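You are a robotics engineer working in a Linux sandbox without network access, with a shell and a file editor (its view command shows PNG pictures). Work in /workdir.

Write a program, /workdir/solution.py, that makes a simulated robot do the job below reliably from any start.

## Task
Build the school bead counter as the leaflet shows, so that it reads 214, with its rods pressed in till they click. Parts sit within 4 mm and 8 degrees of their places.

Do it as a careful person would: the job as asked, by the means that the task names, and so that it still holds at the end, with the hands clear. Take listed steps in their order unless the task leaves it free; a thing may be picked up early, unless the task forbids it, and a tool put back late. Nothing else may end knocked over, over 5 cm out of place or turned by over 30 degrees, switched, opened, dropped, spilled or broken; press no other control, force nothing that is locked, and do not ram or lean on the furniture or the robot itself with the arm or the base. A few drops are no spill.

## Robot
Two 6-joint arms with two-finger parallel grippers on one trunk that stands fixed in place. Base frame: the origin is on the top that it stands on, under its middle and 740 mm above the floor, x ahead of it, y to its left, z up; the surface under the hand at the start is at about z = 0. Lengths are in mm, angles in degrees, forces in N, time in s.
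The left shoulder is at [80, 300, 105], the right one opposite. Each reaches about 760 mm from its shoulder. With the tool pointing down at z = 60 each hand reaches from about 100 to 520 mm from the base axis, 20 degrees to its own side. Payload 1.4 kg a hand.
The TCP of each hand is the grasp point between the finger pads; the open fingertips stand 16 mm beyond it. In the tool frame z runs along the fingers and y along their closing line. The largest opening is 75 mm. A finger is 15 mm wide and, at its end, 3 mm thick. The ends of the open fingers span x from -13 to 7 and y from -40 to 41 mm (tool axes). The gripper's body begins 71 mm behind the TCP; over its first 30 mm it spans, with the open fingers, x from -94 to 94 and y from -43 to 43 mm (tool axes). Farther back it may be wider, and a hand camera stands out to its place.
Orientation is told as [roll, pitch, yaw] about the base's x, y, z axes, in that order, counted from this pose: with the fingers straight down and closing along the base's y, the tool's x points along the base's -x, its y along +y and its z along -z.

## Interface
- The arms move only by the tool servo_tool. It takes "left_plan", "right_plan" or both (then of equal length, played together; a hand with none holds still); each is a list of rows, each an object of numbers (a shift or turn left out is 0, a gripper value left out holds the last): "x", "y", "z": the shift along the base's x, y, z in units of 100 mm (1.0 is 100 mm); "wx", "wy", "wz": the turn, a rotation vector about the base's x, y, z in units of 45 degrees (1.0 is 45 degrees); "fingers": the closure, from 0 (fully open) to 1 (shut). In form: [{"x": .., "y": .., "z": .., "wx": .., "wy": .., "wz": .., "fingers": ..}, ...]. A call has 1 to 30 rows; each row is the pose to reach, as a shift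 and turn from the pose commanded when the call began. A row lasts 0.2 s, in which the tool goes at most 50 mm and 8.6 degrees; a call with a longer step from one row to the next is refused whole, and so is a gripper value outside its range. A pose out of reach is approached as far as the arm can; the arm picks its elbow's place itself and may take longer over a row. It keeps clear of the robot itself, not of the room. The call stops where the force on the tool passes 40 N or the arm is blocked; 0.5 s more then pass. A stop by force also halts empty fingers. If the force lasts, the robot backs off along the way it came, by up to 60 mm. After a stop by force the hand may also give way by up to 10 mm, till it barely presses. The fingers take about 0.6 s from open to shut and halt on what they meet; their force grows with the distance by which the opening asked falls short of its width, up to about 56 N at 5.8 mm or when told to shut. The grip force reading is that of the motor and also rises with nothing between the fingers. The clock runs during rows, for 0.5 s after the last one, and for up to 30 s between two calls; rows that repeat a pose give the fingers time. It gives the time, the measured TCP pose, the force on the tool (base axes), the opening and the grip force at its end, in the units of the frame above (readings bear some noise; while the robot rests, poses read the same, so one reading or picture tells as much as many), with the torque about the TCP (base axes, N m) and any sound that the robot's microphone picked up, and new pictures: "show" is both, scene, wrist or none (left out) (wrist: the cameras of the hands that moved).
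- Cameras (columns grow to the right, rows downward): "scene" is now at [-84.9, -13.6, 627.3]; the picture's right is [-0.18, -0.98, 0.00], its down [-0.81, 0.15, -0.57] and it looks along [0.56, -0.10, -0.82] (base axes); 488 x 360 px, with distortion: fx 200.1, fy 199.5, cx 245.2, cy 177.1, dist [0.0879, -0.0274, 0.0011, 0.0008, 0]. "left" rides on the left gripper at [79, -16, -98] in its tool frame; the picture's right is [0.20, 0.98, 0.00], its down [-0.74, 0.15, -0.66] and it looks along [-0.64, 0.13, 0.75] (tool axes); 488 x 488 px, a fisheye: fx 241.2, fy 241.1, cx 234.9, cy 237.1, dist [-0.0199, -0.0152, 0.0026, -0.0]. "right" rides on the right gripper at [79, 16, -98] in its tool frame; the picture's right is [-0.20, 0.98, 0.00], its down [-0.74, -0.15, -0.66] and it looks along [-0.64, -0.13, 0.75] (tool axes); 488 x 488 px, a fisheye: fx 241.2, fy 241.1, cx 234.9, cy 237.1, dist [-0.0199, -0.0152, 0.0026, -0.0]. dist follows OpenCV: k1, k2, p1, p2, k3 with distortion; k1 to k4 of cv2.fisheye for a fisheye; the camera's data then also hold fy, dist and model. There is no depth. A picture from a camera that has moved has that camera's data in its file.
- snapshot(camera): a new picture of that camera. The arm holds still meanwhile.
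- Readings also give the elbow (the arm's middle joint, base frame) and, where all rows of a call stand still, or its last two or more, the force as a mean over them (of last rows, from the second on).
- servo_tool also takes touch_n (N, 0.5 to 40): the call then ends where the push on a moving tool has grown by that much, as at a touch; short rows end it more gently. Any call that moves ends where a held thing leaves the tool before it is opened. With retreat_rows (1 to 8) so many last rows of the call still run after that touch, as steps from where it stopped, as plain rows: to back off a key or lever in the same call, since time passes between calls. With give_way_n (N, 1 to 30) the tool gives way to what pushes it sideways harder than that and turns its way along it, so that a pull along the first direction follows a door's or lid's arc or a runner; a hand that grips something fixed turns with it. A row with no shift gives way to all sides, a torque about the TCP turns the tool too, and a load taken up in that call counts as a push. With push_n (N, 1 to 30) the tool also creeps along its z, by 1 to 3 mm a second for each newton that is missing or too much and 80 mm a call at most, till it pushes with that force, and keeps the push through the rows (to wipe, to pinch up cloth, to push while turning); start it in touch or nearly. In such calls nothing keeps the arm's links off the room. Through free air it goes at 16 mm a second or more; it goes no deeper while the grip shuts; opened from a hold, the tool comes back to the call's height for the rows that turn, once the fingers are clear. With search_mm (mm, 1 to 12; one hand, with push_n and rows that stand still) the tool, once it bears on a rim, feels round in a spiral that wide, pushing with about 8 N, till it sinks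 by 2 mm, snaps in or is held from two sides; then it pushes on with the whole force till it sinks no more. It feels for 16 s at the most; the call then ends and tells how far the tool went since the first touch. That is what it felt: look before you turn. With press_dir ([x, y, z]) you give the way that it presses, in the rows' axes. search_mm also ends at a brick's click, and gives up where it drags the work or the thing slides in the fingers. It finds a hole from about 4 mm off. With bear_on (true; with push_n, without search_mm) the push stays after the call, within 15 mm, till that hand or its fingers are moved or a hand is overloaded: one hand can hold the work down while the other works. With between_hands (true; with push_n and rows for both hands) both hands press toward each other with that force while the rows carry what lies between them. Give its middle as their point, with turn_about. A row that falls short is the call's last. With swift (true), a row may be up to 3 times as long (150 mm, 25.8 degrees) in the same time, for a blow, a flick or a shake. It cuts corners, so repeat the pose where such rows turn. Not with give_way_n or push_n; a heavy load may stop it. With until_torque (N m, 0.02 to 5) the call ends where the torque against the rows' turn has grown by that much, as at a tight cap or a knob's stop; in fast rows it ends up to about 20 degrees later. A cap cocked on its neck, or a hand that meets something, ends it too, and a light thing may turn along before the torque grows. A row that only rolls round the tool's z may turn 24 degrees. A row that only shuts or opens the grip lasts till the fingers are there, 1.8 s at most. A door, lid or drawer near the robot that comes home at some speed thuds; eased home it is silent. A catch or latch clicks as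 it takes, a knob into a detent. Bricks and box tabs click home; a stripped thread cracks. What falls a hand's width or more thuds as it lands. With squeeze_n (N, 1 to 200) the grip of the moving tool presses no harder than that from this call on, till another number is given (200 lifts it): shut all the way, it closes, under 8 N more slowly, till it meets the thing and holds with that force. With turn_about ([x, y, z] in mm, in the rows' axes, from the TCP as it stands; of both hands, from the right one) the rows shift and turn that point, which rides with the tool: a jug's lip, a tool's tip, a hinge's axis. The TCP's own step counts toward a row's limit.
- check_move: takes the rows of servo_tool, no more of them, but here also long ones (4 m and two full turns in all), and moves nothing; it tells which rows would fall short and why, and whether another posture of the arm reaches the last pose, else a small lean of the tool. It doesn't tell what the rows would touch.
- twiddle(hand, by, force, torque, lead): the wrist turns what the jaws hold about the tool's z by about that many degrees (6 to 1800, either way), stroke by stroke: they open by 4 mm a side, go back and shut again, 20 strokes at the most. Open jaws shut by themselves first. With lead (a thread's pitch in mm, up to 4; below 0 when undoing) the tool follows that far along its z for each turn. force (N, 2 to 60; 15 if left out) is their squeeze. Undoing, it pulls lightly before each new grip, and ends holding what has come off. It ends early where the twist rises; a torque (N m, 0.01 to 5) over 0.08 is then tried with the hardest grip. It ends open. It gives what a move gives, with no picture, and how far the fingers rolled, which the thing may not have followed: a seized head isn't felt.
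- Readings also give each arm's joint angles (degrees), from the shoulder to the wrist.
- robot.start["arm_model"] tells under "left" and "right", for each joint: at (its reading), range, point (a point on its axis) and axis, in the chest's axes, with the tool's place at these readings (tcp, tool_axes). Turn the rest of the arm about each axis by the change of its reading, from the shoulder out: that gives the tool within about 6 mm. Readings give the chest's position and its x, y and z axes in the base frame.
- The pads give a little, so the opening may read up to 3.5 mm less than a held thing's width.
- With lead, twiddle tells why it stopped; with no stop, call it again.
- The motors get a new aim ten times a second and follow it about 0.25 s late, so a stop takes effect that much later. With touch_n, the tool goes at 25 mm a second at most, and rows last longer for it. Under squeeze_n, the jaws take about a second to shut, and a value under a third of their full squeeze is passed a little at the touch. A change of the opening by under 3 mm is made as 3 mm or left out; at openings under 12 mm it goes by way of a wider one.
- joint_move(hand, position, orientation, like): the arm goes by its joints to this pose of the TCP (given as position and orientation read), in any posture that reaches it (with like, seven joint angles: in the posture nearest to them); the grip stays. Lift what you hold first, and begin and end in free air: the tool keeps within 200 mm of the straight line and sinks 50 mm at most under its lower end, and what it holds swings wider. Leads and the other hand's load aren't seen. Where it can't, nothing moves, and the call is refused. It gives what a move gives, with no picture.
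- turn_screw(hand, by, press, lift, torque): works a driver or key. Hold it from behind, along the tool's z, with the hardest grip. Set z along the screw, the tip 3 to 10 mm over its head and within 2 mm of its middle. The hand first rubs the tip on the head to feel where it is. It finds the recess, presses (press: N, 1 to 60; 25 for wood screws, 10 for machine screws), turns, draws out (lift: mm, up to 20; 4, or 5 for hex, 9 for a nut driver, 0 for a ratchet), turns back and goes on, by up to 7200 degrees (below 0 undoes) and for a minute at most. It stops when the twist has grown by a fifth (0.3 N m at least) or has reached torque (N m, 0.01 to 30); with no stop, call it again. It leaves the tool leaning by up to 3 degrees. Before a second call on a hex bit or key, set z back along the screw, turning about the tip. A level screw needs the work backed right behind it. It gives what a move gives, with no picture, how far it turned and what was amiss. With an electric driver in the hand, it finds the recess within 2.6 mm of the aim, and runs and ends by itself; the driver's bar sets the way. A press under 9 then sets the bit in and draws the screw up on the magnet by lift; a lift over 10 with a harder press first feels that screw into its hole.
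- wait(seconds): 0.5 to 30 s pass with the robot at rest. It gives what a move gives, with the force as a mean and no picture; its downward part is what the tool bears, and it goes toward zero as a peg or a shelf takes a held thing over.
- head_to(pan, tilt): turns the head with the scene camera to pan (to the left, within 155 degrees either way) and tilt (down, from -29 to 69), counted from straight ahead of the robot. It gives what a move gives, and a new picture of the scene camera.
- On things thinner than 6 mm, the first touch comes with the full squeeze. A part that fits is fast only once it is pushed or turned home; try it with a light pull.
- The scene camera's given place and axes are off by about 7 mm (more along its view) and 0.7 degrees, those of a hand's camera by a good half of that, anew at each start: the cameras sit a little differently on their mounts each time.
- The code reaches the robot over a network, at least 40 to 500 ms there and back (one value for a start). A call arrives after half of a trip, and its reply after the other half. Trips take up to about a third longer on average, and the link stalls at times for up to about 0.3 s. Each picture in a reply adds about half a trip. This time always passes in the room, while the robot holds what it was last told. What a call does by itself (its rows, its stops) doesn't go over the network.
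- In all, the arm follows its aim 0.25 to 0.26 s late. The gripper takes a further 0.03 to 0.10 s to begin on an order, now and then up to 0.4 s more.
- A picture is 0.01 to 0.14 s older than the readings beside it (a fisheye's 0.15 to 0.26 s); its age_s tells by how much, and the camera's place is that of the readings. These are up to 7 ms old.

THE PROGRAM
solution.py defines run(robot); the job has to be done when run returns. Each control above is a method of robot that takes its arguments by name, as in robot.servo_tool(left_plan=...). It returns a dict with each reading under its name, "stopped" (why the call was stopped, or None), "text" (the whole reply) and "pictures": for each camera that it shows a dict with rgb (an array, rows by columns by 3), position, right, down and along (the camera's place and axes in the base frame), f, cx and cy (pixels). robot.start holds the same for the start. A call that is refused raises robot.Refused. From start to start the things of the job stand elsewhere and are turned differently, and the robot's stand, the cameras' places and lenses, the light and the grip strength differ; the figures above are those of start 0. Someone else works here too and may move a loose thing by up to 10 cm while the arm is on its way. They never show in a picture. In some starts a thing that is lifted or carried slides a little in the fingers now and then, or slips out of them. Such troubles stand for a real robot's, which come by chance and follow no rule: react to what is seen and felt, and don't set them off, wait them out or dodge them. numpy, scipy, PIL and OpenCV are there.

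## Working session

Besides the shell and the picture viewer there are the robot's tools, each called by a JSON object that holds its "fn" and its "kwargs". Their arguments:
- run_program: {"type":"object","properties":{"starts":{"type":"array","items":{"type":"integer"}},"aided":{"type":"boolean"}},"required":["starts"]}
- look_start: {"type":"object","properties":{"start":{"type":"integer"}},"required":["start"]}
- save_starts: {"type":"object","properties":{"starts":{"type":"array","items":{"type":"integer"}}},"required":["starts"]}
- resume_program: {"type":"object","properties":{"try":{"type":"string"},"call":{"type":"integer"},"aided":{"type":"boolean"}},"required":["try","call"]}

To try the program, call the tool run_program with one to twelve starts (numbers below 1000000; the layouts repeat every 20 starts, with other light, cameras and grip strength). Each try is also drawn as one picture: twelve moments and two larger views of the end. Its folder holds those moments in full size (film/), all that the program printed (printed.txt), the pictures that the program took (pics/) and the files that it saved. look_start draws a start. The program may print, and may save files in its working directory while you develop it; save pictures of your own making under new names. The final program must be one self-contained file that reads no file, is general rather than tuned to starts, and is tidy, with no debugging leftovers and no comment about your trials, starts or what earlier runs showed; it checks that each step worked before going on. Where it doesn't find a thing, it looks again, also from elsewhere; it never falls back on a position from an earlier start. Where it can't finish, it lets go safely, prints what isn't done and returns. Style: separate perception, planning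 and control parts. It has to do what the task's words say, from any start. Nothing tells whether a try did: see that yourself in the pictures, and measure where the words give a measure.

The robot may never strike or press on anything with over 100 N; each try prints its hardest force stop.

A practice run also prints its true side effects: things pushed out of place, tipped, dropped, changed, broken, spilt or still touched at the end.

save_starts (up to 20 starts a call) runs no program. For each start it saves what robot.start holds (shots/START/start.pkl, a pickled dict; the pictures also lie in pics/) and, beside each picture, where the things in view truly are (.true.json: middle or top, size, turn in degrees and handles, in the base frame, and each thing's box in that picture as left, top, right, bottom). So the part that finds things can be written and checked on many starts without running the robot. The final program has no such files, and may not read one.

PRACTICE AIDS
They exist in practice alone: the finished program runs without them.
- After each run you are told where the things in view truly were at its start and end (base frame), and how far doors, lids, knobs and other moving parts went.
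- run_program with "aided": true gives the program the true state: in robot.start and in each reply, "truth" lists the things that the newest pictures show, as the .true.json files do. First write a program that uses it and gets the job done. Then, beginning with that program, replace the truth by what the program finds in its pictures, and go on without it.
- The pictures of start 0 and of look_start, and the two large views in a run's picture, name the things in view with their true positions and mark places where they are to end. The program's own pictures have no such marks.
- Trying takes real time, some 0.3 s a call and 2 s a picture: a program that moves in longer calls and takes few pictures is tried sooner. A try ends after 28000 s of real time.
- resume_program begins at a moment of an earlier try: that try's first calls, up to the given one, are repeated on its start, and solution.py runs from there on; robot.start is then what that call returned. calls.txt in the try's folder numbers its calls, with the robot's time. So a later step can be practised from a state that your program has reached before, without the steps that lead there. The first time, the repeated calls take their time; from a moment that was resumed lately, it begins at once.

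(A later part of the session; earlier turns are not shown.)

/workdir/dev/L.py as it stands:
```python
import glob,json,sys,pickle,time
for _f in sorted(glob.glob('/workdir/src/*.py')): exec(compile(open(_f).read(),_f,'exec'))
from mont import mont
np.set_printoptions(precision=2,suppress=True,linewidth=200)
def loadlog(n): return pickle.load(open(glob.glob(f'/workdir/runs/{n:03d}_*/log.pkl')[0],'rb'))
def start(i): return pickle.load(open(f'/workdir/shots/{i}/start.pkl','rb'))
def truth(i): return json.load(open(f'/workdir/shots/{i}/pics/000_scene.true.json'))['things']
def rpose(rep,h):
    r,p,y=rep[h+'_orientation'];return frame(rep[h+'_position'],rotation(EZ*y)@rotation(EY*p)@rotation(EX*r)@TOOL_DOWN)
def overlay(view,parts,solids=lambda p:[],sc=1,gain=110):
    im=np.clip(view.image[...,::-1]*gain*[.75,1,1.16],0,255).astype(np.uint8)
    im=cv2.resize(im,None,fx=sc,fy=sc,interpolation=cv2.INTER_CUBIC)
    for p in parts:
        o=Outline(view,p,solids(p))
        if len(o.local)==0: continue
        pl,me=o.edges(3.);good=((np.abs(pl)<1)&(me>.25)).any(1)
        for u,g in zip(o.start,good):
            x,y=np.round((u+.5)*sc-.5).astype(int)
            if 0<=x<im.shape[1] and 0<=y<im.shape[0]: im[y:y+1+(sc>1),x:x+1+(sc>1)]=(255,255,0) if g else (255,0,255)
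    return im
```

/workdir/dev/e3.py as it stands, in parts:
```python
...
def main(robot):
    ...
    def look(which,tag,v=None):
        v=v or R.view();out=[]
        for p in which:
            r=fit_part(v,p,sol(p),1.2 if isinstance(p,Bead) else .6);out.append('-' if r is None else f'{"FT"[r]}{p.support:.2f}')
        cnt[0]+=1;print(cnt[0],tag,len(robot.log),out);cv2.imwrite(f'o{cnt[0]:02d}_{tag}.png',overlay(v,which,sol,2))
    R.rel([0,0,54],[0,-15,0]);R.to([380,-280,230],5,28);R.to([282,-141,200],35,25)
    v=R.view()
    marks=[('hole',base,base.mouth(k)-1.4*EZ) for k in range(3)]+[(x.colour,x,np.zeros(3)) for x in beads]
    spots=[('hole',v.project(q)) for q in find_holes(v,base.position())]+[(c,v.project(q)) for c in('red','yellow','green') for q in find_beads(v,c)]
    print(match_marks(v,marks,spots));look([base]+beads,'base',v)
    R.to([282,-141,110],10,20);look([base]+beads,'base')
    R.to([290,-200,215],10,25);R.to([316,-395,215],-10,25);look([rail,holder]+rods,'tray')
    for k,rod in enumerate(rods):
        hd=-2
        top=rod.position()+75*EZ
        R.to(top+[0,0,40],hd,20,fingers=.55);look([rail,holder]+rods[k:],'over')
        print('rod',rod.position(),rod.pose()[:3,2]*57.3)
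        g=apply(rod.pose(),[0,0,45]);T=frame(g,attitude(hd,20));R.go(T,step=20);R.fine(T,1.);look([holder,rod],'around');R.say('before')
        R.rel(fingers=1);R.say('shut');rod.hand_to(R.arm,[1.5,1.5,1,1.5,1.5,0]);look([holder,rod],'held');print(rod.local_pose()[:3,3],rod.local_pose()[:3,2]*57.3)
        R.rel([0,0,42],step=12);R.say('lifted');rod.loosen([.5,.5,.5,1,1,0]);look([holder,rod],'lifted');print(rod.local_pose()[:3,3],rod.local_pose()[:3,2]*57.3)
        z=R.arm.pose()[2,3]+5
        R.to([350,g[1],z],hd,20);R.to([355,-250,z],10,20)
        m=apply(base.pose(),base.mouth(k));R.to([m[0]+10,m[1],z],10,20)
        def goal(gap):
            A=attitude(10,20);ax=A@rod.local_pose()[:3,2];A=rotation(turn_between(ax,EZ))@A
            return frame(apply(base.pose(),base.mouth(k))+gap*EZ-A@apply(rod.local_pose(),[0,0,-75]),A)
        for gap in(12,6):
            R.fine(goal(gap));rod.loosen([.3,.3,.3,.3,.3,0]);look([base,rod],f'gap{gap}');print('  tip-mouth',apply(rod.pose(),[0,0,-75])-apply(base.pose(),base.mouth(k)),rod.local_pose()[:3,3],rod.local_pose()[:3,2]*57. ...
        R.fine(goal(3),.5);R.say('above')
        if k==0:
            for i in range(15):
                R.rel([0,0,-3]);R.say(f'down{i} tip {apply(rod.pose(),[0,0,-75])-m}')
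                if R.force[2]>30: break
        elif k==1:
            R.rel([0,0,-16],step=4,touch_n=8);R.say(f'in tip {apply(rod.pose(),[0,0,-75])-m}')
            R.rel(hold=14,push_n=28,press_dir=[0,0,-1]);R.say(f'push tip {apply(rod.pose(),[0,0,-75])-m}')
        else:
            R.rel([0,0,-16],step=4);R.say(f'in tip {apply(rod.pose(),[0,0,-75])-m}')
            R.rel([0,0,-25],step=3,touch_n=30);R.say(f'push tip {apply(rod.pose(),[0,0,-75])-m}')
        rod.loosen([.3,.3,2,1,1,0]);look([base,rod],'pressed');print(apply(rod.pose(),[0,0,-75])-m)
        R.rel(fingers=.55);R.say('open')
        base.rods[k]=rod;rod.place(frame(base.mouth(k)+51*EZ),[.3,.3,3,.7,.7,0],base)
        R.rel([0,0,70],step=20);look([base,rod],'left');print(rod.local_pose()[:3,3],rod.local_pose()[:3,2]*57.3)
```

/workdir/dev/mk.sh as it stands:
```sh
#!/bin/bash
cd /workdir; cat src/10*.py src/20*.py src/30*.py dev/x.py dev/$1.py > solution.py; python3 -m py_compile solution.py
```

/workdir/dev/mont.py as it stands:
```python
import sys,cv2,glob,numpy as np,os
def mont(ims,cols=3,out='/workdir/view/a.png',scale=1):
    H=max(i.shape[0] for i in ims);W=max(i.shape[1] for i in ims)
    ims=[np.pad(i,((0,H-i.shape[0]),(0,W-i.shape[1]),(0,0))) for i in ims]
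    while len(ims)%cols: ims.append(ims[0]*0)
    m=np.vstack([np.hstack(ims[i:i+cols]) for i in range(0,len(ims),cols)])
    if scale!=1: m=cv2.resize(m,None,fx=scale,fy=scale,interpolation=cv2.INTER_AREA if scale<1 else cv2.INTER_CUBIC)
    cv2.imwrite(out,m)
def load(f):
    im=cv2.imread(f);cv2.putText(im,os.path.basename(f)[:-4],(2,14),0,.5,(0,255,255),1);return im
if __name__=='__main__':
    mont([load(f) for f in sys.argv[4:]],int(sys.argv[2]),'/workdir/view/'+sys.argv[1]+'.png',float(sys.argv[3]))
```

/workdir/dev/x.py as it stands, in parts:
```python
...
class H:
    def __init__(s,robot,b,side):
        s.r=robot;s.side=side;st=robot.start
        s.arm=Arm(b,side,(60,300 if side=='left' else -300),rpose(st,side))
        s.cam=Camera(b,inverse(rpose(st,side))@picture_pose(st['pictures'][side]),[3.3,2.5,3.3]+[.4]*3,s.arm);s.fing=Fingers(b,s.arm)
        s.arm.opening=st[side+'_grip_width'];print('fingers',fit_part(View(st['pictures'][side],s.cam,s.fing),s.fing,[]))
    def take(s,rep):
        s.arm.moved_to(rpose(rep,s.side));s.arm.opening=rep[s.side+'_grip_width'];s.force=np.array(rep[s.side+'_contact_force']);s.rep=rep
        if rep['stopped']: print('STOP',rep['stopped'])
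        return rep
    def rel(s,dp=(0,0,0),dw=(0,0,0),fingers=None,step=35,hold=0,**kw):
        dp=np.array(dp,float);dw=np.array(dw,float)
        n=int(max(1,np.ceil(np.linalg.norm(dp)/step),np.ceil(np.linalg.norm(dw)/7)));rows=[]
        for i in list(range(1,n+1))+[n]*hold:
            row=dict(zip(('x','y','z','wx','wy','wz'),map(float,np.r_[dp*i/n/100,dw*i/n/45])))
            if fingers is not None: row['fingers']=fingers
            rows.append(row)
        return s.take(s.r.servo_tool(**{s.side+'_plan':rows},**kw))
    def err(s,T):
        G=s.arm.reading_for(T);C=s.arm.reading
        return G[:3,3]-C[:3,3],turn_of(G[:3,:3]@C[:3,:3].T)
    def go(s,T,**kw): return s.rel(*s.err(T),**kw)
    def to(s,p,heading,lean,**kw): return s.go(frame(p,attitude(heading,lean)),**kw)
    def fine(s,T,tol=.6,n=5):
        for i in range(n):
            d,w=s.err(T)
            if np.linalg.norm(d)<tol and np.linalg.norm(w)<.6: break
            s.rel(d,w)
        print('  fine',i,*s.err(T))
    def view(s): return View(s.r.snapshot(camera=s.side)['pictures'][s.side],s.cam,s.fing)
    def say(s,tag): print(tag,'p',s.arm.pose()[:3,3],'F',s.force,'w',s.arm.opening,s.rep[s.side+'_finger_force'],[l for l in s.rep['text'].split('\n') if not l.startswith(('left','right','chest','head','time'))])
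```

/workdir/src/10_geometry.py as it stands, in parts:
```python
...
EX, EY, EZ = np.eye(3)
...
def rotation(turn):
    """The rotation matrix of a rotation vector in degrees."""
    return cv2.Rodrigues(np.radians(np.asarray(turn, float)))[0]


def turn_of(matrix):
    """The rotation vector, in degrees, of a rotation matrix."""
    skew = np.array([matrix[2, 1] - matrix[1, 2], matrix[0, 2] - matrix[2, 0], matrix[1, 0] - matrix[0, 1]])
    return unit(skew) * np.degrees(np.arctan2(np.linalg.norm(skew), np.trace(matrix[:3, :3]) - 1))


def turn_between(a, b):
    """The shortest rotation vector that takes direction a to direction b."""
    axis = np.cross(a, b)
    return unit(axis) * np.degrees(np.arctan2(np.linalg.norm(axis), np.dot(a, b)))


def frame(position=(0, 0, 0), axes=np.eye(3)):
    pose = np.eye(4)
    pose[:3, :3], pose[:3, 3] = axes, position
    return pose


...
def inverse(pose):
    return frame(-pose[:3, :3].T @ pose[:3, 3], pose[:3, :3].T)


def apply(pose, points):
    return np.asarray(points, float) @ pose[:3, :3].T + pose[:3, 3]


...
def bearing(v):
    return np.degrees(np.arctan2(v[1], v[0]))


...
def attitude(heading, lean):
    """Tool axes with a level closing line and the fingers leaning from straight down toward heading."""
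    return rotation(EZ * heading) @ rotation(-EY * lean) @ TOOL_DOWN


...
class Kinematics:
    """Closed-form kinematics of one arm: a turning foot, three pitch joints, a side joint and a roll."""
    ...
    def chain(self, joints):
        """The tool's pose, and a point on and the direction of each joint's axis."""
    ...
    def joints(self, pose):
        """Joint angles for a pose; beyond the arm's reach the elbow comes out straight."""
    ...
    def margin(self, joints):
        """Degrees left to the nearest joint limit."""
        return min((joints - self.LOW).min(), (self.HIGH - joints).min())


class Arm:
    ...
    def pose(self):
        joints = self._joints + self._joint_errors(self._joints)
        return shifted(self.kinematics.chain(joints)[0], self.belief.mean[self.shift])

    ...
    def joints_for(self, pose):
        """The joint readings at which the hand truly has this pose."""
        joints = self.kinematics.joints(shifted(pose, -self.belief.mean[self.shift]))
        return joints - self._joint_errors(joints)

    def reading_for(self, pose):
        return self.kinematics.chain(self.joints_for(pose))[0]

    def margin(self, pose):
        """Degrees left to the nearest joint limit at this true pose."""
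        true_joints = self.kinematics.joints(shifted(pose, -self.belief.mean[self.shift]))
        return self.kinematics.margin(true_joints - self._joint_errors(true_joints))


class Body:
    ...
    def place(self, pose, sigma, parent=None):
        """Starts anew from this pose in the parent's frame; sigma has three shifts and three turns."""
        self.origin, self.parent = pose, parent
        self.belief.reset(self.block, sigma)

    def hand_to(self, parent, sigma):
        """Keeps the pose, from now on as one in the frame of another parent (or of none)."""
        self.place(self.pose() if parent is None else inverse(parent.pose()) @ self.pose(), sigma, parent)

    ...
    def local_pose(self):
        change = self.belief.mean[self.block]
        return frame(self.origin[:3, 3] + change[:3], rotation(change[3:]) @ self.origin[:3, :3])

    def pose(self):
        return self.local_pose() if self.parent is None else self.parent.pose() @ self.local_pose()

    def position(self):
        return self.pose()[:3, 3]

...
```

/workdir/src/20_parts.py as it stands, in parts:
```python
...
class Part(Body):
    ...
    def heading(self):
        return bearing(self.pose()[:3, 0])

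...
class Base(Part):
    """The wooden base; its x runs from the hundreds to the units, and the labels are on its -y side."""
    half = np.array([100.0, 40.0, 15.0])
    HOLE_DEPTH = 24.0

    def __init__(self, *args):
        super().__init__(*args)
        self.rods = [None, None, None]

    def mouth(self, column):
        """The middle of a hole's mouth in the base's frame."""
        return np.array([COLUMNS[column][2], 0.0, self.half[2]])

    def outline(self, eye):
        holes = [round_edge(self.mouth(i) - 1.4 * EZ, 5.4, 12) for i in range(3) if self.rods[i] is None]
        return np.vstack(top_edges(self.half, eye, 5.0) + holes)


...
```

View /workdir/runs/005_start14/film.png

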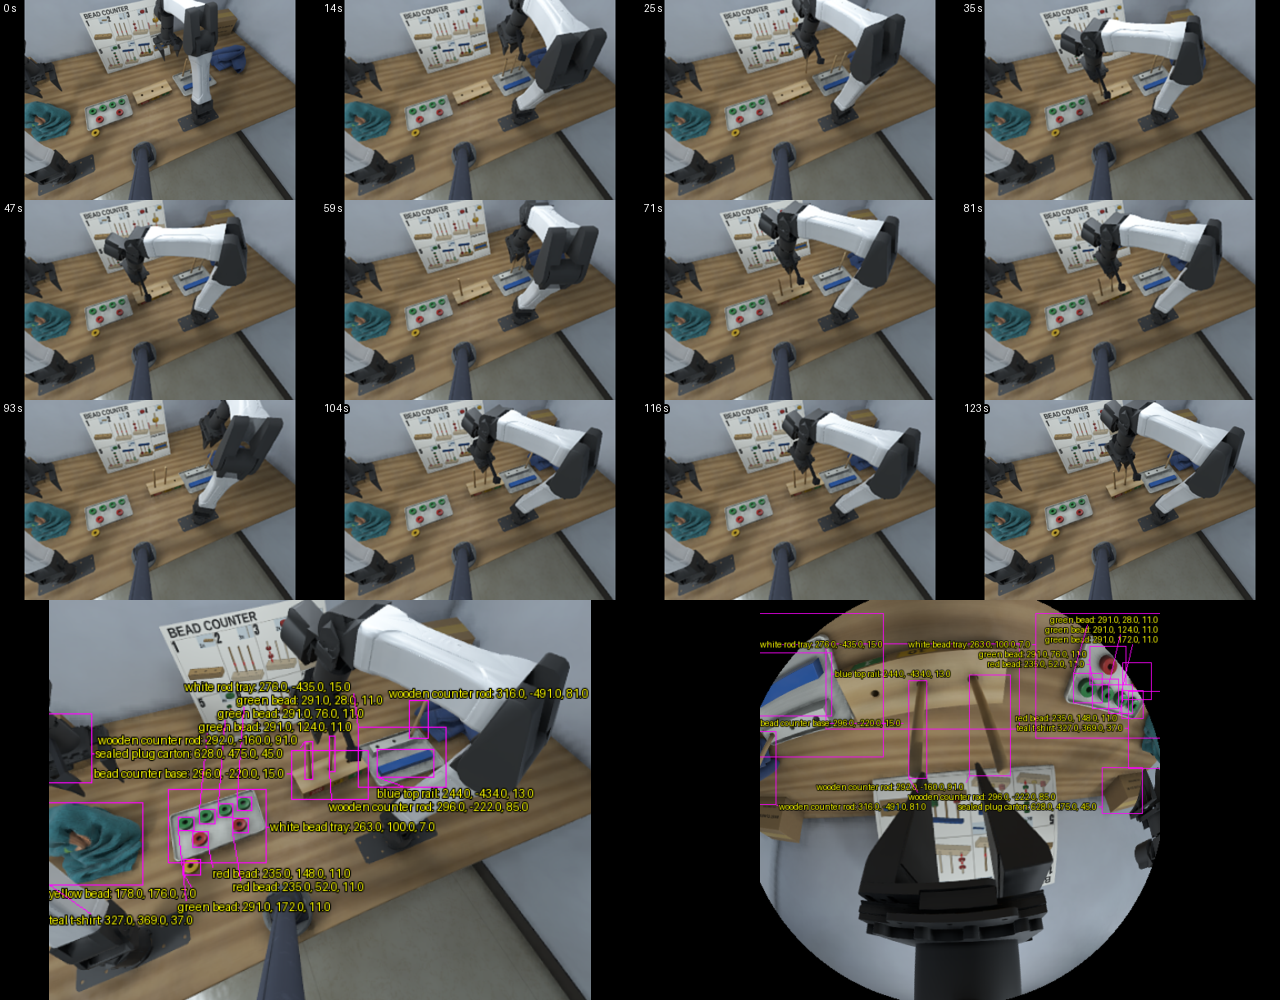

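```bash
cd /workdir/dev; cat > a5.py <<'EOF'
from L import *
log=loadlog(5);k=Kinematics((60,-300));cmd=rpose(log[0][2],'right')
for i,(n,kw,rep) in enumerate(log):
    if n!='servo_tool': continue
    r=kw['right_plan'][-1];cmd=frame(cmd[:3,3]+100*np.array([r['x'],r['y'],r['z']]),rotation(45*np.array([r['wx'],r['wy'],r['wz']]))@cmd[:3,:3])
    if 36<i<60 or 88<i<97:
        T=rpose(rep,'right');q=k.joints(T);_,P,A=k.chain(q);F=np.array(rep['right_contact_force']);M=np.array(rep['right_torque'])
        tau=np.array([a@(np.cross(T[:3,3]-p,F)/1000+M) for p,a in zip(P,A)])
        print(i,'dq',q-k.joints(cmd),'tau',tau,'F',F,M,'dp',T[:3,3]-cmd[:3,3],rep['right_orientation'])
print(log[93][2]['text'])
EOF
python3 a5.py; cd ../runs/005_start14; python3 ../../dev/mont.py a 3 0.55 o06* o07* o09* o10* o17* o18*
```

```text
37 dq [-0.32  0.32 -0.17  0.27  0.54  0.19] tau [-0.05 -0.17 -0.1   0.06 -0.01 -0.  ] F [-0.1 -0.3  0.6] [ 0.    0.03 -0.01] dp [ 0.01 -0.42 -1.09] [3.5, -24.6, 8.1]
38 dq [-0.18  0.17 -0.    0.17  0.46  0.27] tau [ 0.11 -0.03 -0.44 -0.36  0.06 -0.11] F [0.6 1.5 0.5] [-0.03  0.02 -0.06] dp [-0.59 -0.38 -1.14] [3.5, -24.8, 8.3]
39 dq [-0.11  0.07  0.15  0.05  0.36  0.32] tau [-0.22 -0.26 -0.39 -0.18 -0.11 -0.01] F [ 0.8 -0.1  0.9] [ 0.03  0.   -0.01] dp [-0.77 -0.48 -1.3 ] [3.5, -24.8, 8.2]
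40 dq [-0.21 -0.07  0.4  -0.17  0.32  0.33] tau [-0.08  0.08  0.37  0.3  -0.04  0.06] F [-0.5 -1.  -0.4] [-0.02  0.01  0.01] dp [-0.32 -1.02 -1.65] [3.6, -24.8, 7.9]
41 dq [-0.02 -0.05 -0.05  0.    0.28  0.23] tau [-0.2  -0.    0.26  0.26 -0.1   0.08] F [-0.1 -1.2 -0.1] [-0.01  0.02  0.03] dp [-0.42  0.38  0.45] [3.8, -25.0, 7.9]
42 dq [-0.26  0.02  0.13 -0.06  0.38  0.29] tau [-0.1  -0.17 -0.33 -0.14 -0.05 -0.  ] F [0.6 0.2 0.8] [-0.02  0.03  0.  ] dp [ 0.08 -0.62 -0.85] [3.7, -24.8, 7.8]
43 dq [-0.17  0.11 -0.25  0.18  0.28  0.23] tau [-0.14 -0.18 -0.43 -0.22 -0.12 -0.01] F [0.9 0.4 0.9] [-0.05  0.   -0.02] dp [ 0.28 -0.02  0.55] [3.7, -24.9, 7.8]
44 dq [ 0.04 -0.09 -0.31  0.26  0.02  0.29] tau [-0.06 -0.12  0.19  0.32 -0.01 -0.02] F [-0.8 -0.9  0.4] [-0.03  0.05 -0.06] dp [-0.12 -0.02  1.85] [3.6, -25.2, 8.0]
45 dq [ 0.01 -0.19 -0.44  0.44  0.07  0.24] tau [ 0.28 -0.91 -1.02 -0.19  0.09 -0.  ] F [-0.5  0.7  3.3] [-0.05  0.01  0.02] dp [-0.32 -0.22  2.85] [3.7, -25.2, 7.9]
46 dq [-0.02 -0.21 -0.9   0.93  0.04  0.17] tau [-0.   -0.82 -1.07 -0.28 -0.06 -0.01] F [0.5 0.6 3.2] [-0.08  0.04 -0.01] dp [-0.32 -0.52  4.95] [3.7, -25.2, 7.8]
47 dq [-0.17 -0.26 -1.31  1.33  0.14  0.23] tau [-0.14 -1.85 -1.92 -0.15 -0.17  0.05] F [ 0.2 -0.4  7. ] [-0.17  0.12 -0.01] dp [ 0.08 -0.92  7.05] [3.8, -25.2, 7.7]
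48 dq [-0.1  -0.72 -1.44  1.56  0.08  0.27] tau [-0.08 -1.9  -1.96 -0.25 -0.14  0.05] F [ 0.1 -0.4  6.8] [-0.08  0.05  0.03] dp [-0.52 -1.32  9.85] [4.0, -25.5, 7.7]
49 dq [-0.11 -0.76 -1.06  0.98 -0.1   0.36] tau [ 0.04 -1.18 -1.24 -0.1  -0.06  0.02] F [-0.2  0.   4.5] [-0.12  0.07 -0.01] dp [ 0.58 -1.02  8.65] [4.0, -25.8, 7.7]
50 dq [-0.05 -0.78 -1.66  1.59 -0.09  0.39] tau [-0.04 -1.89 -1.99 -0.2  -0.09  0.03] F [ 0.  -0.2  7.1] [-0.13  0.14  0.  ] dp [ 0.28 -0.82 11.35] [4.0, -25.8, 7.8]
51 dq [-0.11 -1.28 -1.72  1.74 -0.09  0.39] tau [-0.21 -1.99 -1.9   0.05 -0.18  0.07] F [-0.2 -1.1  7.7] [-0.21  0.2  -0.02] dp [ 0.18 -1.52 14.05] [4.3, -26.1, 7.6]
52 dq [-0.19 -1.41 -2.19  2.19 -0.05  0.51] tau [-0.14 -2.39 -2.36 -0.08 -0.16  0.05] F [-0.3 -0.9  9. ] [-0.19  0.19 -0.02] dp [ 0.48 -1.72 16.85] [4.4, -26.2, 7.6]
53 dq [-0.18 -1.76 -2.22  1.98 -0.13  0.68] tau [-0.15 -2.89 -2.88 -0.18 -0.22  0.12] F [-0.2 -1.1 10.7] [-0.22  0.18  0.04] dp [ 1.28 -1.22 19.05] [4.7, -26.7, 7.6]
54 dq [-0.1  -2.06 -2.11  1.7  -0.39  0.59] tau [-0.35 -3.21 -3.01 -0.02 -0.34  0.13] F [-0.4 -2.1 11.8] [-0.25  0.2   0.  ] dp [ 1.98 -0.82 20.35] [4.9, -27.2, 7.4]
55 dq [-0.13 -2.11 -2.45  1.92 -0.5   0.68] tau [-0.12 -3.57 -3.53 -0.24 -0.2   0.09] F [-0.6 -1.3 13. ] [-0.21  0.22  0.02] dp [ 2.78 -0.72 22.25] [4.9, -27.4, 7.4]
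57 dq [-0.16 -0.53 -0.07  0.52 -0.32  0.73] tau [ 0.34  0.19  0.09 -0.03  0.18 -0.01] F [-0.5  1.  -0.5] [-0.04  0.02  0.02] dp [ 0.18 -3.22  2.65] [3.1, -25.4, 8.3]
58 dq [-0.09 -0.25  0.4  -0.45 -0.42  0.46] tau [0.04 0.32 0.83 0.48 0.04 0.05] F [-1.3 -1.3 -1.8] [ 0.04 -0.04  0.01] dp [ 1.48 -1.32 -0.35] [3.3, -25.6, 8.0]
89 dq [-0.01  0.04 -0.12  0.32  0.23  0.03] tau [-0.21  0.23  0.17 -0.04 -0.1   0.02] F [ 0.8 -0.4 -0.8] [0.02 0.02 0.01] dp [-1.04 -0.1   0.11] [3.3, -23.0, 8.6]
90 dq [ 0.02 -0.05  0.03  0.34  0.18 -0.08] tau [ 0.07  0.18  0.22  0.05  0.06 -0.02] F [-0.2  0.2 -0.7] [ 0.01  0.01 -0.01] dp [-1.63 -0.41 -0.25] [3.3, -22.9, 8.5]
91 dq [ 0.01 -0.28 -0.97  1.04 -0.13 -0.05] tau [ 0.05 -1.04 -1.23 -0.12  0.08 -0.07] F [-0.3  0.2  4.4] [-0.01  0.11 -0.04] dp [-0.43 -0.71  5.45] [3.3, -23.5, 8.4]
92 dq [-0.09 -3.72  7.55 -9.7  -1.5   1.18] tau [ 0.08 -6.52 -6.37 -0.   -0.31  0.2 ] F [-5.7 -4.  25.3] [-0.35  0.17  0.02] dp [  9.17   0.19 -13.65] [4.7, -29.1, 8.2]
94 dq [ -0.06  -0.85  11.43 -12.48  -0.77   0.57] tau [-0.02 -1.25 -1.12  0.11 -0.05  0.06] F [-1.1 -1.   5.1] [-0.05  0.05  0.02] dp [  3.67  -0.81 -45.25] [3.4, -25.3, 8.6]
95 dq [ -0.21  -2.98  15.78 -13.04  -0.24   0.25] tau [ 0.02  0.16  0.3   0.08 -0.01  0.02] F [-0.3 -0.2 -0.9] [ 0.01 -0.06  0.01] dp [  1.07  -1.51 -56.65] [3.1, -23.6, 8.5]
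taken
```

View /workdir/view/a.png

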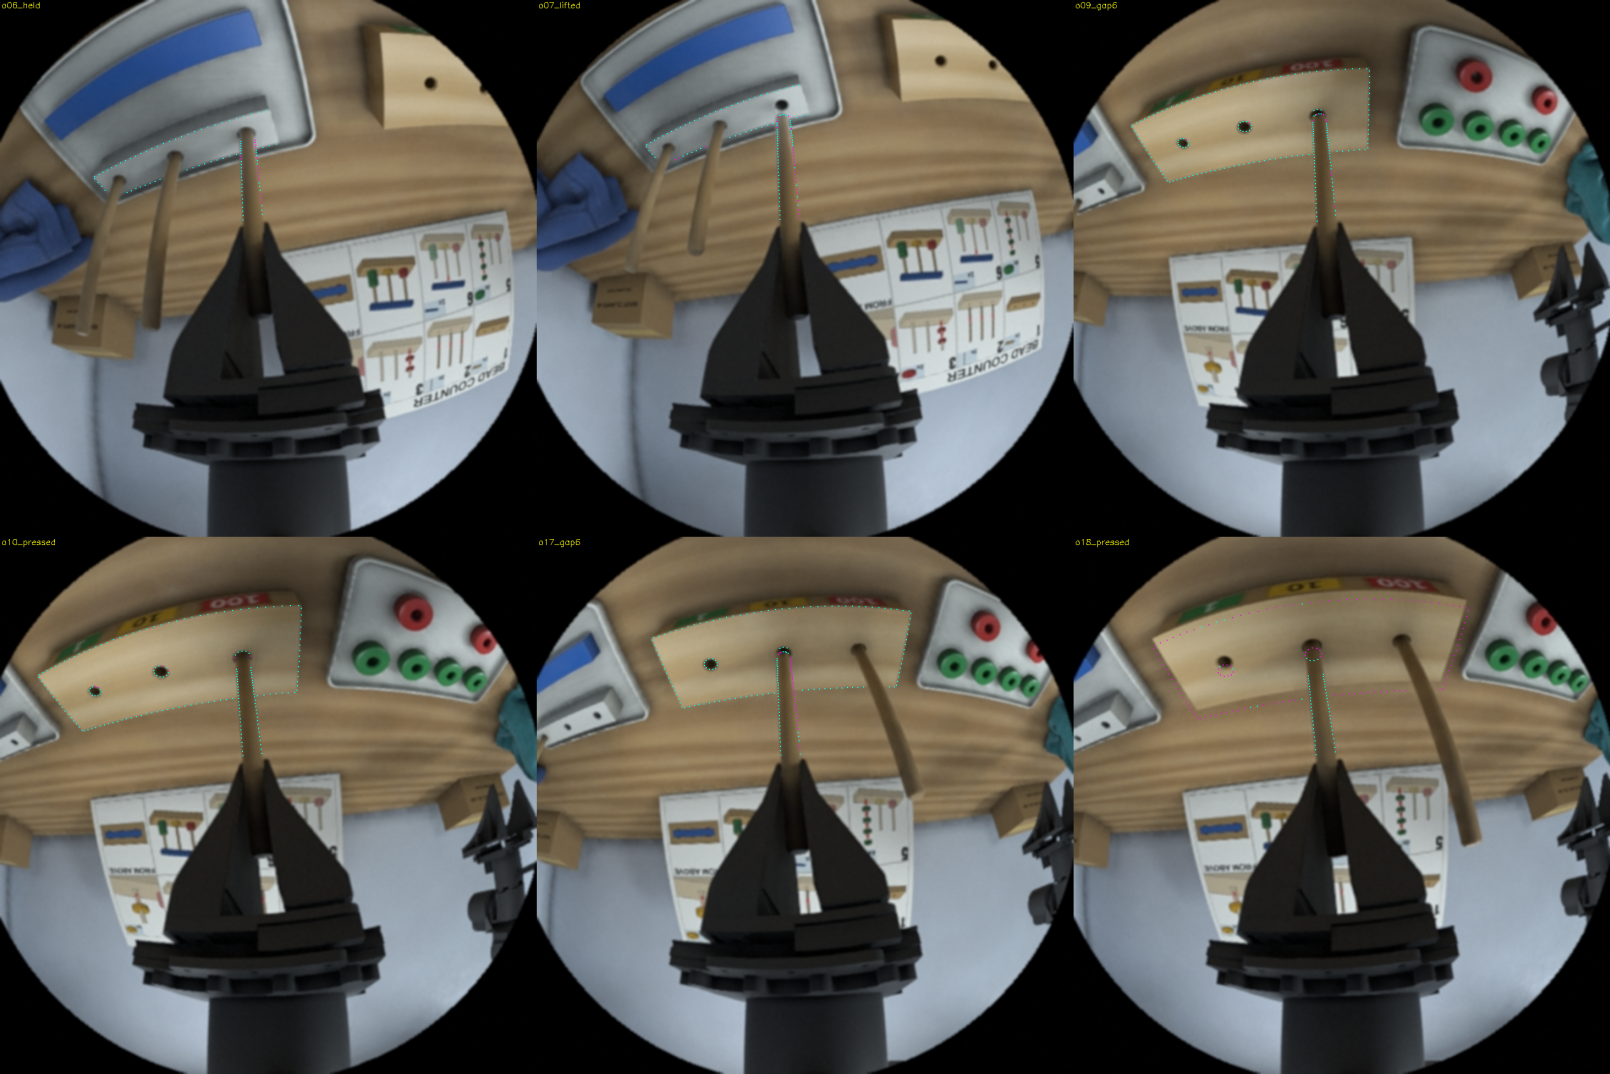

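```bash
cd /workdir; sed -i 's/HOLE_DEPTH = 24.0/HOLE_DEPTH = 20.0/' src/20_parts.py
python3 - <<'EOF'
f='/workdir/dev/x.py';s=open(f).read()
s=s.replace("        return s.take(s.r.servo_tool(**{s.side+'_plan':rows},**kw))","        s.cmd=frame(s.cmd[:3,3]+dp,rotation(dw)@s.cmd[:3,:3]);rep=s.take(s.r.servo_tool(**{s.side+'_plan':rows},**kw))\n        if rep['stopped']: s.cmd=s.arm.reading\n        return rep\n    def command(s,G,**kw): return s.rel(G[:3,3]-s.cmd[:3,3],turn_of(G[:3,:3]@s.cmd[:3,:3].T),**kw)")
s=s.replace("s.arm.opening=st[side+'_grip_width'];","s.cmd=s.arm.reading;s.arm.opening=st[side+'_grip_width'];")
s=s.replace("def go(s,T,**kw): return s.rel(*s.err(T),**kw)","def go(s,T,**kw): return s.command(s.arm.reading_for(T),**kw)")
s+='''    def press(s,T,F,**kw):
        k=s.arm.kinematics;q=s.arm.joints_for(T);G,P,A=k.chain(q)
        tau=np.array([a@np.cross(G[:3,3]-p,[0,0,-F])/1000 for p,a in zip(P,A)])
        dq=tau/np.array([1.5,1.5,1.45,.4,.4,.4]);rep=s.command(k.chain(q+dq)[0],**kw)
        print('  press',F,'dq cmd',dq,'dq read',k.joints(s.arm.reading)-q,'dp',s.arm.pose()[:3,3]-T[:3,3],'F',s.force,rep[s.side+'_torque'],[l for l in rep['text'].split('\\n') if 'heard' in l]);return rep
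'''
open(f,'w').write(s)
f='/workdir/dev/e3.py';s=open(f).read()
s=s[:s.index("    for k,rod in enumerate(rods):")]+'''    LE=13
    for k,rod in enumerate(rods):
        hd=-2
        top=rod.position()+75*EZ
        R.to(top+[0,0,40],hd,20,fingers=.55);look([rail,holder]+rods[k:],'over')
        g=apply(rod.pose(),[0,0,45]);T=frame(g,attitude(hd,LE));R.go(T,step=20);R.fine(T,1.)
        R.rel(fingers=1);rod.hand_to(R.arm,[1,1,.7,1,1,0])
        R.rel([0,0,42],step=12);look([holder,rod],'lifted');print(rod.local_pose()[:3,3],rod.local_pose()[:3,2]*57.3)
        z=R.arm.pose()[2,3]+2
        R.to([350,g[1],z],hd,LE);R.to([355,-250,z],10,LE)
        m=apply(base.pose(),base.mouth(k));R.to([m[0]+10,m[1],z],10,LE)
        def goal(gap):
            A=attitude(10,LE);ax=A@rod.local_pose()[:3,2];A=rotation(turn_between(ax,EZ))@A
            return frame(apply(base.pose(),base.mouth(k))+gap*EZ-A@apply(rod.local_pose(),[0,0,-75]),A)
        R.fine(goal(7));look([base,rod],f'gap');print('  tip-mouth',apply(rod.pose(),[0,0,-75])-apply(base.pose(),base.mouth(k)),rod.local_pose()[:3,3],rod.local_pose()[:3,2]*57.3)
        R.fine(goal(3),.7);R.say('above')
        R.rel([0,0,-16],step=4);R.say(f'in tip {apply(rod.pose(),[0,0,-75])-m}')
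        for F in[(4,8,12,15,18,21,24,27,30),(10,14,17,20,23,26,29),(15,25,32)][k]:
            rep=R.press(goal(-20),F,step=6,hold=1)
            if 'snap' in rep['text']: break
        R.press(goal(-20),0,step=10,hold=1);look([base],'pressed')
        R.rel(fingers=.55);R.say('open')
        base.rods[k]=rod;rod.place(frame(base.mouth(k)+55*EZ),[.2,.2,1,.7,.7,0],base)
        R.to([m[0],m[1],198],10,20,step=20);look([base,rod],'left');print(rod.local_pose()[:3,3],rod.local_pose()[:3,2]*57.3)
    order=[(beads[0],0,60),(beads[1],0,30),(beads[2],1,10),(beads[3],2,55),(beads[4],2,55)]
    for bead,k,down in order:
        p=bead.position();az=bearing(p-R.arm.foot);LE=20 if np.hypot(*(p-R.arm.foot)[:2])<470 else 25
        hd=az if bead.colour=='yellow' else 15 if p[1]<100 else 35
        R.to([p[0]+10,min(p[1],20),205],30,25,fingers=.35);R.to(p+[0,0,50],hd,LE);look([bead],'bead')
        def grasp(up):
            A=attitude(hd,LE);return frame(bead.position()+[0,0,-6.5+1+up]-A@[-1,0,16]+[0,0,6*np.sin(np.radians(LE))],A)
        R.fine(grasp(18),1.);look([bead],'near');R.go(grasp(0),step=8);R.fine(grasp(0),1.,3);R.say('at')
        R.rel(fingers=1,squeeze_n=200);R.say('shut');bead.hand_to(R.arm,[1,1,1,2,2,2]);print('  local',bead.local_pose()[:3,3],bead.local_pose()[:3,2]*57.3)
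        R.rel([0,0,40],step=15);R.to([p[0]+10,min(p[1],20),205],30,LE+3)
        rod=base.rods[k]
        def goal(gap):
            A=attitude(25,LE);ax=A@bead.local_pose()[:3,2];A=rotation(turn_between(ax,rod.pose()[:3,2]))@A
            return frame(apply(rod.pose(),[0,0,75+6.5+gap])-A@bead.local_pose()[:3,3],A)
        R.go(goal(22));R.fine(goal(22),1.);look([base,bead]+rods,'overrod');print('  local',bead.local_pose()[:3,3],bead.local_pose()[:3,2]*57.3,'rod',rod.local_pose()[:3,3],rod.local_pose()[:3,2]*57.3)
        R.go(goal(4));R.fine(goal(4),.7);look([base,bead]+rods,'atrod');print('  off',bead.position()-apply(rod.pose(),[0,0,75]))
        R.rel([0,0,-20],step=4);R.say('on');print('  off',bead.position()-apply(rod.pose(),[0,0,75]));look([],'onrod')
        R.go(goal(-6.5-max(down,14)),step=10);R.say('down');R.rel(fingers=.4);R.say('released');R.rel(hold=2);R.say('waited')
        n=sum(getattr(x,'k',-1)==k for x in beads);bead.k=k;bead.place(frame(base.mouth(k)+(6.5+13*n)*EZ),[1,1,.5,1,1,0],base)
        R.rel([0,0,max(down,14)+28],step=20);look([base,bead],'done')
    LE=20;R.rel([0,0,8]);R.to([290,-280,215],0,25,fingers=.3);R.to([244,-398,205],-70,20)
    R.to(rail.position()+[0,0,70],-88,LE);look([rail],'rail')
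    def grasp(up):
        A=attitude(rail.heading(),LE);return frame(rail.position()+[0,0,-9+2+up]-A@[-1,0,16]+[0,0,6*np.sin(np.radians(LE))],A)
    R.fine(grasp(25),1.);look([rail],'near');R.go(grasp(0),step=8);R.fine(grasp(0),1.,3);R.say('at')
    R.rel(fingers=1);R.say('shut');rail.hand_to(R.arm,[1,1,1,1,1,1]);print('  local',rail.local_pose()[:3,3])
    R.rel([0,0,60],step=15);look([rail],'lifted');print('  local',rail.local_pose()[:3,3])
    R.to([280,-340,215],-60,28);R.to([330,-140,235],-45,30);look([rail,base]+rods,'high')
    Lh.rel([0,0,70],[0,-25,0]);Lh.to([330,120,130],-75,60);Lh.to([340,60,150],-88,85,hold=1);Lh.view();Lh.to([330,0,170],-90,100,hold=1);Lh.view();Lh.to([330,120,130],-75,60)
    def goal(gap):
        P=frame(apply(base.pose(),[0,0,145+9+gap]),base.pose()[:3,:3]);return P@inverse(rail.local_pose())
    print('margin',R.arm.margin(goal(15)),R.arm.joints_for(goal(15)),R.arm.joints_for(goal(4)))
'''
open('/workdir/dev/e4.py','w').write(s)
EOF
dev/mk.sh e4
```

```text
(no output)
```

{"fn": "run_program", "kwargs": {"starts": [14], "aided": true}}

```text
start 14: the program ran to its end; ended at 276 s after 267 calls; force stops 0; side effects: counter rail is still touched; picture: runs/006_start14/film.png
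truly, at the start (base frame, mm): bead counter base middle [282.0, -141.0, 15.0], turned -87.0 degrees; red bead middle [235.0, 148.0, 11.0], turned -90.0 degrees; red bead middle [235.0, 52.0, 11.0], turned -90.0 degrees; yellow bead middle [178.0, 176.0, 7.0], turned 161.0 degrees; green bead middle [291.0, 172.0, 11.0], turned -90.0 degrees; green bead middle [291.0, 124.0, 11.0], turned -90.0 degrees; green bead middle [291.0, 76.0, 11.0], turned -90.0 degrees; green bead middle [291.0, 28.0, 11.0], turned -90.0 degrees; blue top rail middle [244.0, -398.0, 13.0], turned -88.0 degrees; wooden counter rod middle [314.0, -340.0, 81.0], turned -88.0 degrees; wooden counter rod middle [316.0, -395.0, 81.0], turned -88.0 degrees; wooden counter rod middle [318.0, -450.0, 81.0], turned -88.0 degrees; teal t-shirt middle [327.0, 369.0, 37.0], its own corners (two of the hem, then the upper outer ends) [[327.0, 289.0, 2.0], [316.0, 363.0, 1.0], [421.0, 418.0, 1.0], [244.0, 315.0, 1.0]], the middle of its top edge [341.0, 453.0, 5.0], 19% lying open; white rod tray middle [276.0, -397.0, 15.0], turned -88.0 degrees; bead counter leaflet middle [617.0, -149.0, 133.0], turned -88.0 degrees; white bead tray middle [263.0, 100.0, 7.0], turned -90.0 degrees
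truly, at the end (base frame, mm): bead counter base middle [280.0, -162.0, 15.0], turned -70.0 degrees; red bead middle [262.0, 90.0, 11.0], turned -90.0 degrees; red bead middle [259.0, -106.0, 37.0], turned -58.0 degrees; yellow bead middle [280.0, -161.0, 37.0], turned 119.0 degrees; green bead middle [303.0, 167.0, 11.0], turned -91.0 degrees; green bead middle [305.0, 132.0, 11.0], turned -89.0 degrees; green bead middle [314.0, 93.0, 11.0], turned -85.0 degrees; green bead middle [328.0, -194.0, 37.0], turned -93.0 degrees; blue top rail middle [306.0, -250.0, 215.0], turned -53.0 degrees; wooden counter rod middle [259.0, -106.0, 85.0], turned -55.0 degrees; wooden counter rod middle [280.0, -161.0, 85.0], turned -56.0 degrees; wooden counter rod middle [301.0, -219.0, 85.0], turned -57.0 degrees; white bead tray middle [276.0, 95.0, 7.0], turned -90.0 degrees; white rod tray middle [276.0, -396.0, 15.0], turned -88.0 degrees; teal t-shirt middle [327.0, 369.0, 37.0], its own corners (two of the hem, then the upper outer ends) [[327.0, 289.0, 2.0], [316.0, 363.0, 1.0], [421.0, 418.0, 1.0], [244.0, 315.0, 1.0]], the middle of its top edge [341.0, 453.0, 5.0], 19% lying open; bead counter leaflet middle [617.0, -149.0, 133.0], turned -88.0 degrees
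 156.8] F [-0.6 -0.5  0. ] w 44.9 0.1 ['heard: thud']
waited p [ 274.8 -145.9  156.8] F [0.  0.3 0.7] w 44.9 0.1 []
36 done 182 ['T1.00', 'T0.98']
37 bead 185 ['F0.06']
  fine 1 [0.2 0.4 0.3] [ 0.  -0.3  0.2]
38 near 187 ['F0.04']
  fine 2 [-1.2 -2.2 -6.5] [-0.6  0.3 -0.4]
at p [286.6  28.5  28. ] F [-2.6 -5.3 13. ] w 48.6 0.0 []
shut p [288.8  33.2  27.2] F [-0.7 -0.2 12.5] w 32.0 51.1 []
  local [ 4.7 -5.9 16. ] [-21.1   1.  -53.3]
  fine 4 [0.1 0.  0.8] [-0.  -0.2 -0.2]
39 overrod 200 ['T1.00', 'F0.08', 'T0.84', 'T0.82', 'T0.64']
  local [ 4.7 -5.9 16. ] [-21.1   1.  -53.3] rod [59.9  0.2 69.8] [ 0.3  0.3 57.3]
  fine 2 [0.6 0.1 0.1] [-0.1 -0.   0.2]
40 atrod 204 ['T1.00', 'F0.10', 'T0.87', 'T0.80', 'T0.63']
  off [-0.7  0.1 10.1]
on p [ 290.4 -193.4  184. ] F [-0.9 -0.4  9.2] w 32.0 51.0 []
  off [7.6 4.  7.6]
41 onrod 206 []
down p [ 332.2 -182.1  174.3] F [ 0.3 -2.2 15.7] w 32.0 50.6 []
released p [ 287.8 -198.   120.3] F [ 0.2  0.5 -0.3] w 45.1 0.1 ['heard: thud']
waited p [ 287.7 -198.1  120.3] F [0.8 0.2 0.5] w 45.1 0.1 []
42 done 211 ['T0.93', 'F0.00']
43 bead 214 ['F0.04']
  fine 4 [-0.2 -0.7 -0.3] [ 0.1 -0.   0.1]
44 near 219 ['F0.04']
  fine 2 [-0.6 -1.1 -6.7] [-0.6  0.5 -0.5]
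at p [285.7  75.7  28.2] F [-0.1 -3.  11.2] w 48.8 0.1 []
shut p [288.   81.7  28.3] F [-2.6 -0.5  7.5] w 0.0 39.3 []
  local [ 4.6 -6.6 17.1] [-21.    1.9 -53.3]
  fine 1 [-0.3  0.3  0.5] [ 0. -0. -0.]
45 overrod 229 ['T0.96', 'F0.00', 'T0.81', 'T0.80', 'T0.71']
  local [ 4.6 -6.6 17.1] [-21.    1.9 -53.3] rod [59.8  0.1 69.9] [ 0.3  0.2 57.3]
  fine 3 [-0.2 -0.3 -0.2] [-0.1  0.   0.1]
46 atrod 234 ['T0.99', 'F0.00', 'T0.87', 'T0.84', 'T0.69']
  off [-0.4  0.3 10.6]
on p [ 282.9 -196.3  169.1] F [ 0.3 -0.3  1.2] w 0.0 39.0 []
  off [-0.3  0.4 -8.7]
47 onrod 236 []
down p [ 284.6 -192.   129.8] F [-0.2  1.3  4.5] w 0.0 38.9 []
released p [ 284.4 -189.3  130.8] F [-2.2  2.   4.8] w 44.5 0.2 []
waited p [ 284.4 -189.3  130.8] F [-1.5  2.4  3.3] w 44.5 0.0 []
48 done 241 ['F0.33', 'F0.00']
49 rail 246 ['T0.96']
  fine 4 [-1.3  0.3 -1.5] [ 0.1  0.5 -0. ]
50 near 252 ['T0.87']
  fine 2 [ 0.   0.8 -0.5] [ 0.2 -0.2 -0. ]
at p [ 242.9 -394.    23.3] F [ 0.5 -0.2  1.1] w 52.2 0.0 []
shut p [ 242.6 -393.6   23.3] F [-0.1 -0.5  2.9] w 25.3 50.9 []
  local [-2.1  0.5 11.8]
51 lifted 258 ['T0.89']
  local [-1.2 -0.8 11.3]
52 high 261 ['T0.60', 'F0.38', '-', '-', 'T0.51']
margin -14.52543098335832 [  40.6    6.9   80.4  102.5  -15.4 -130. ] [  40.6    6.2   83.8   99.8  -15.4 -130. ]
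```

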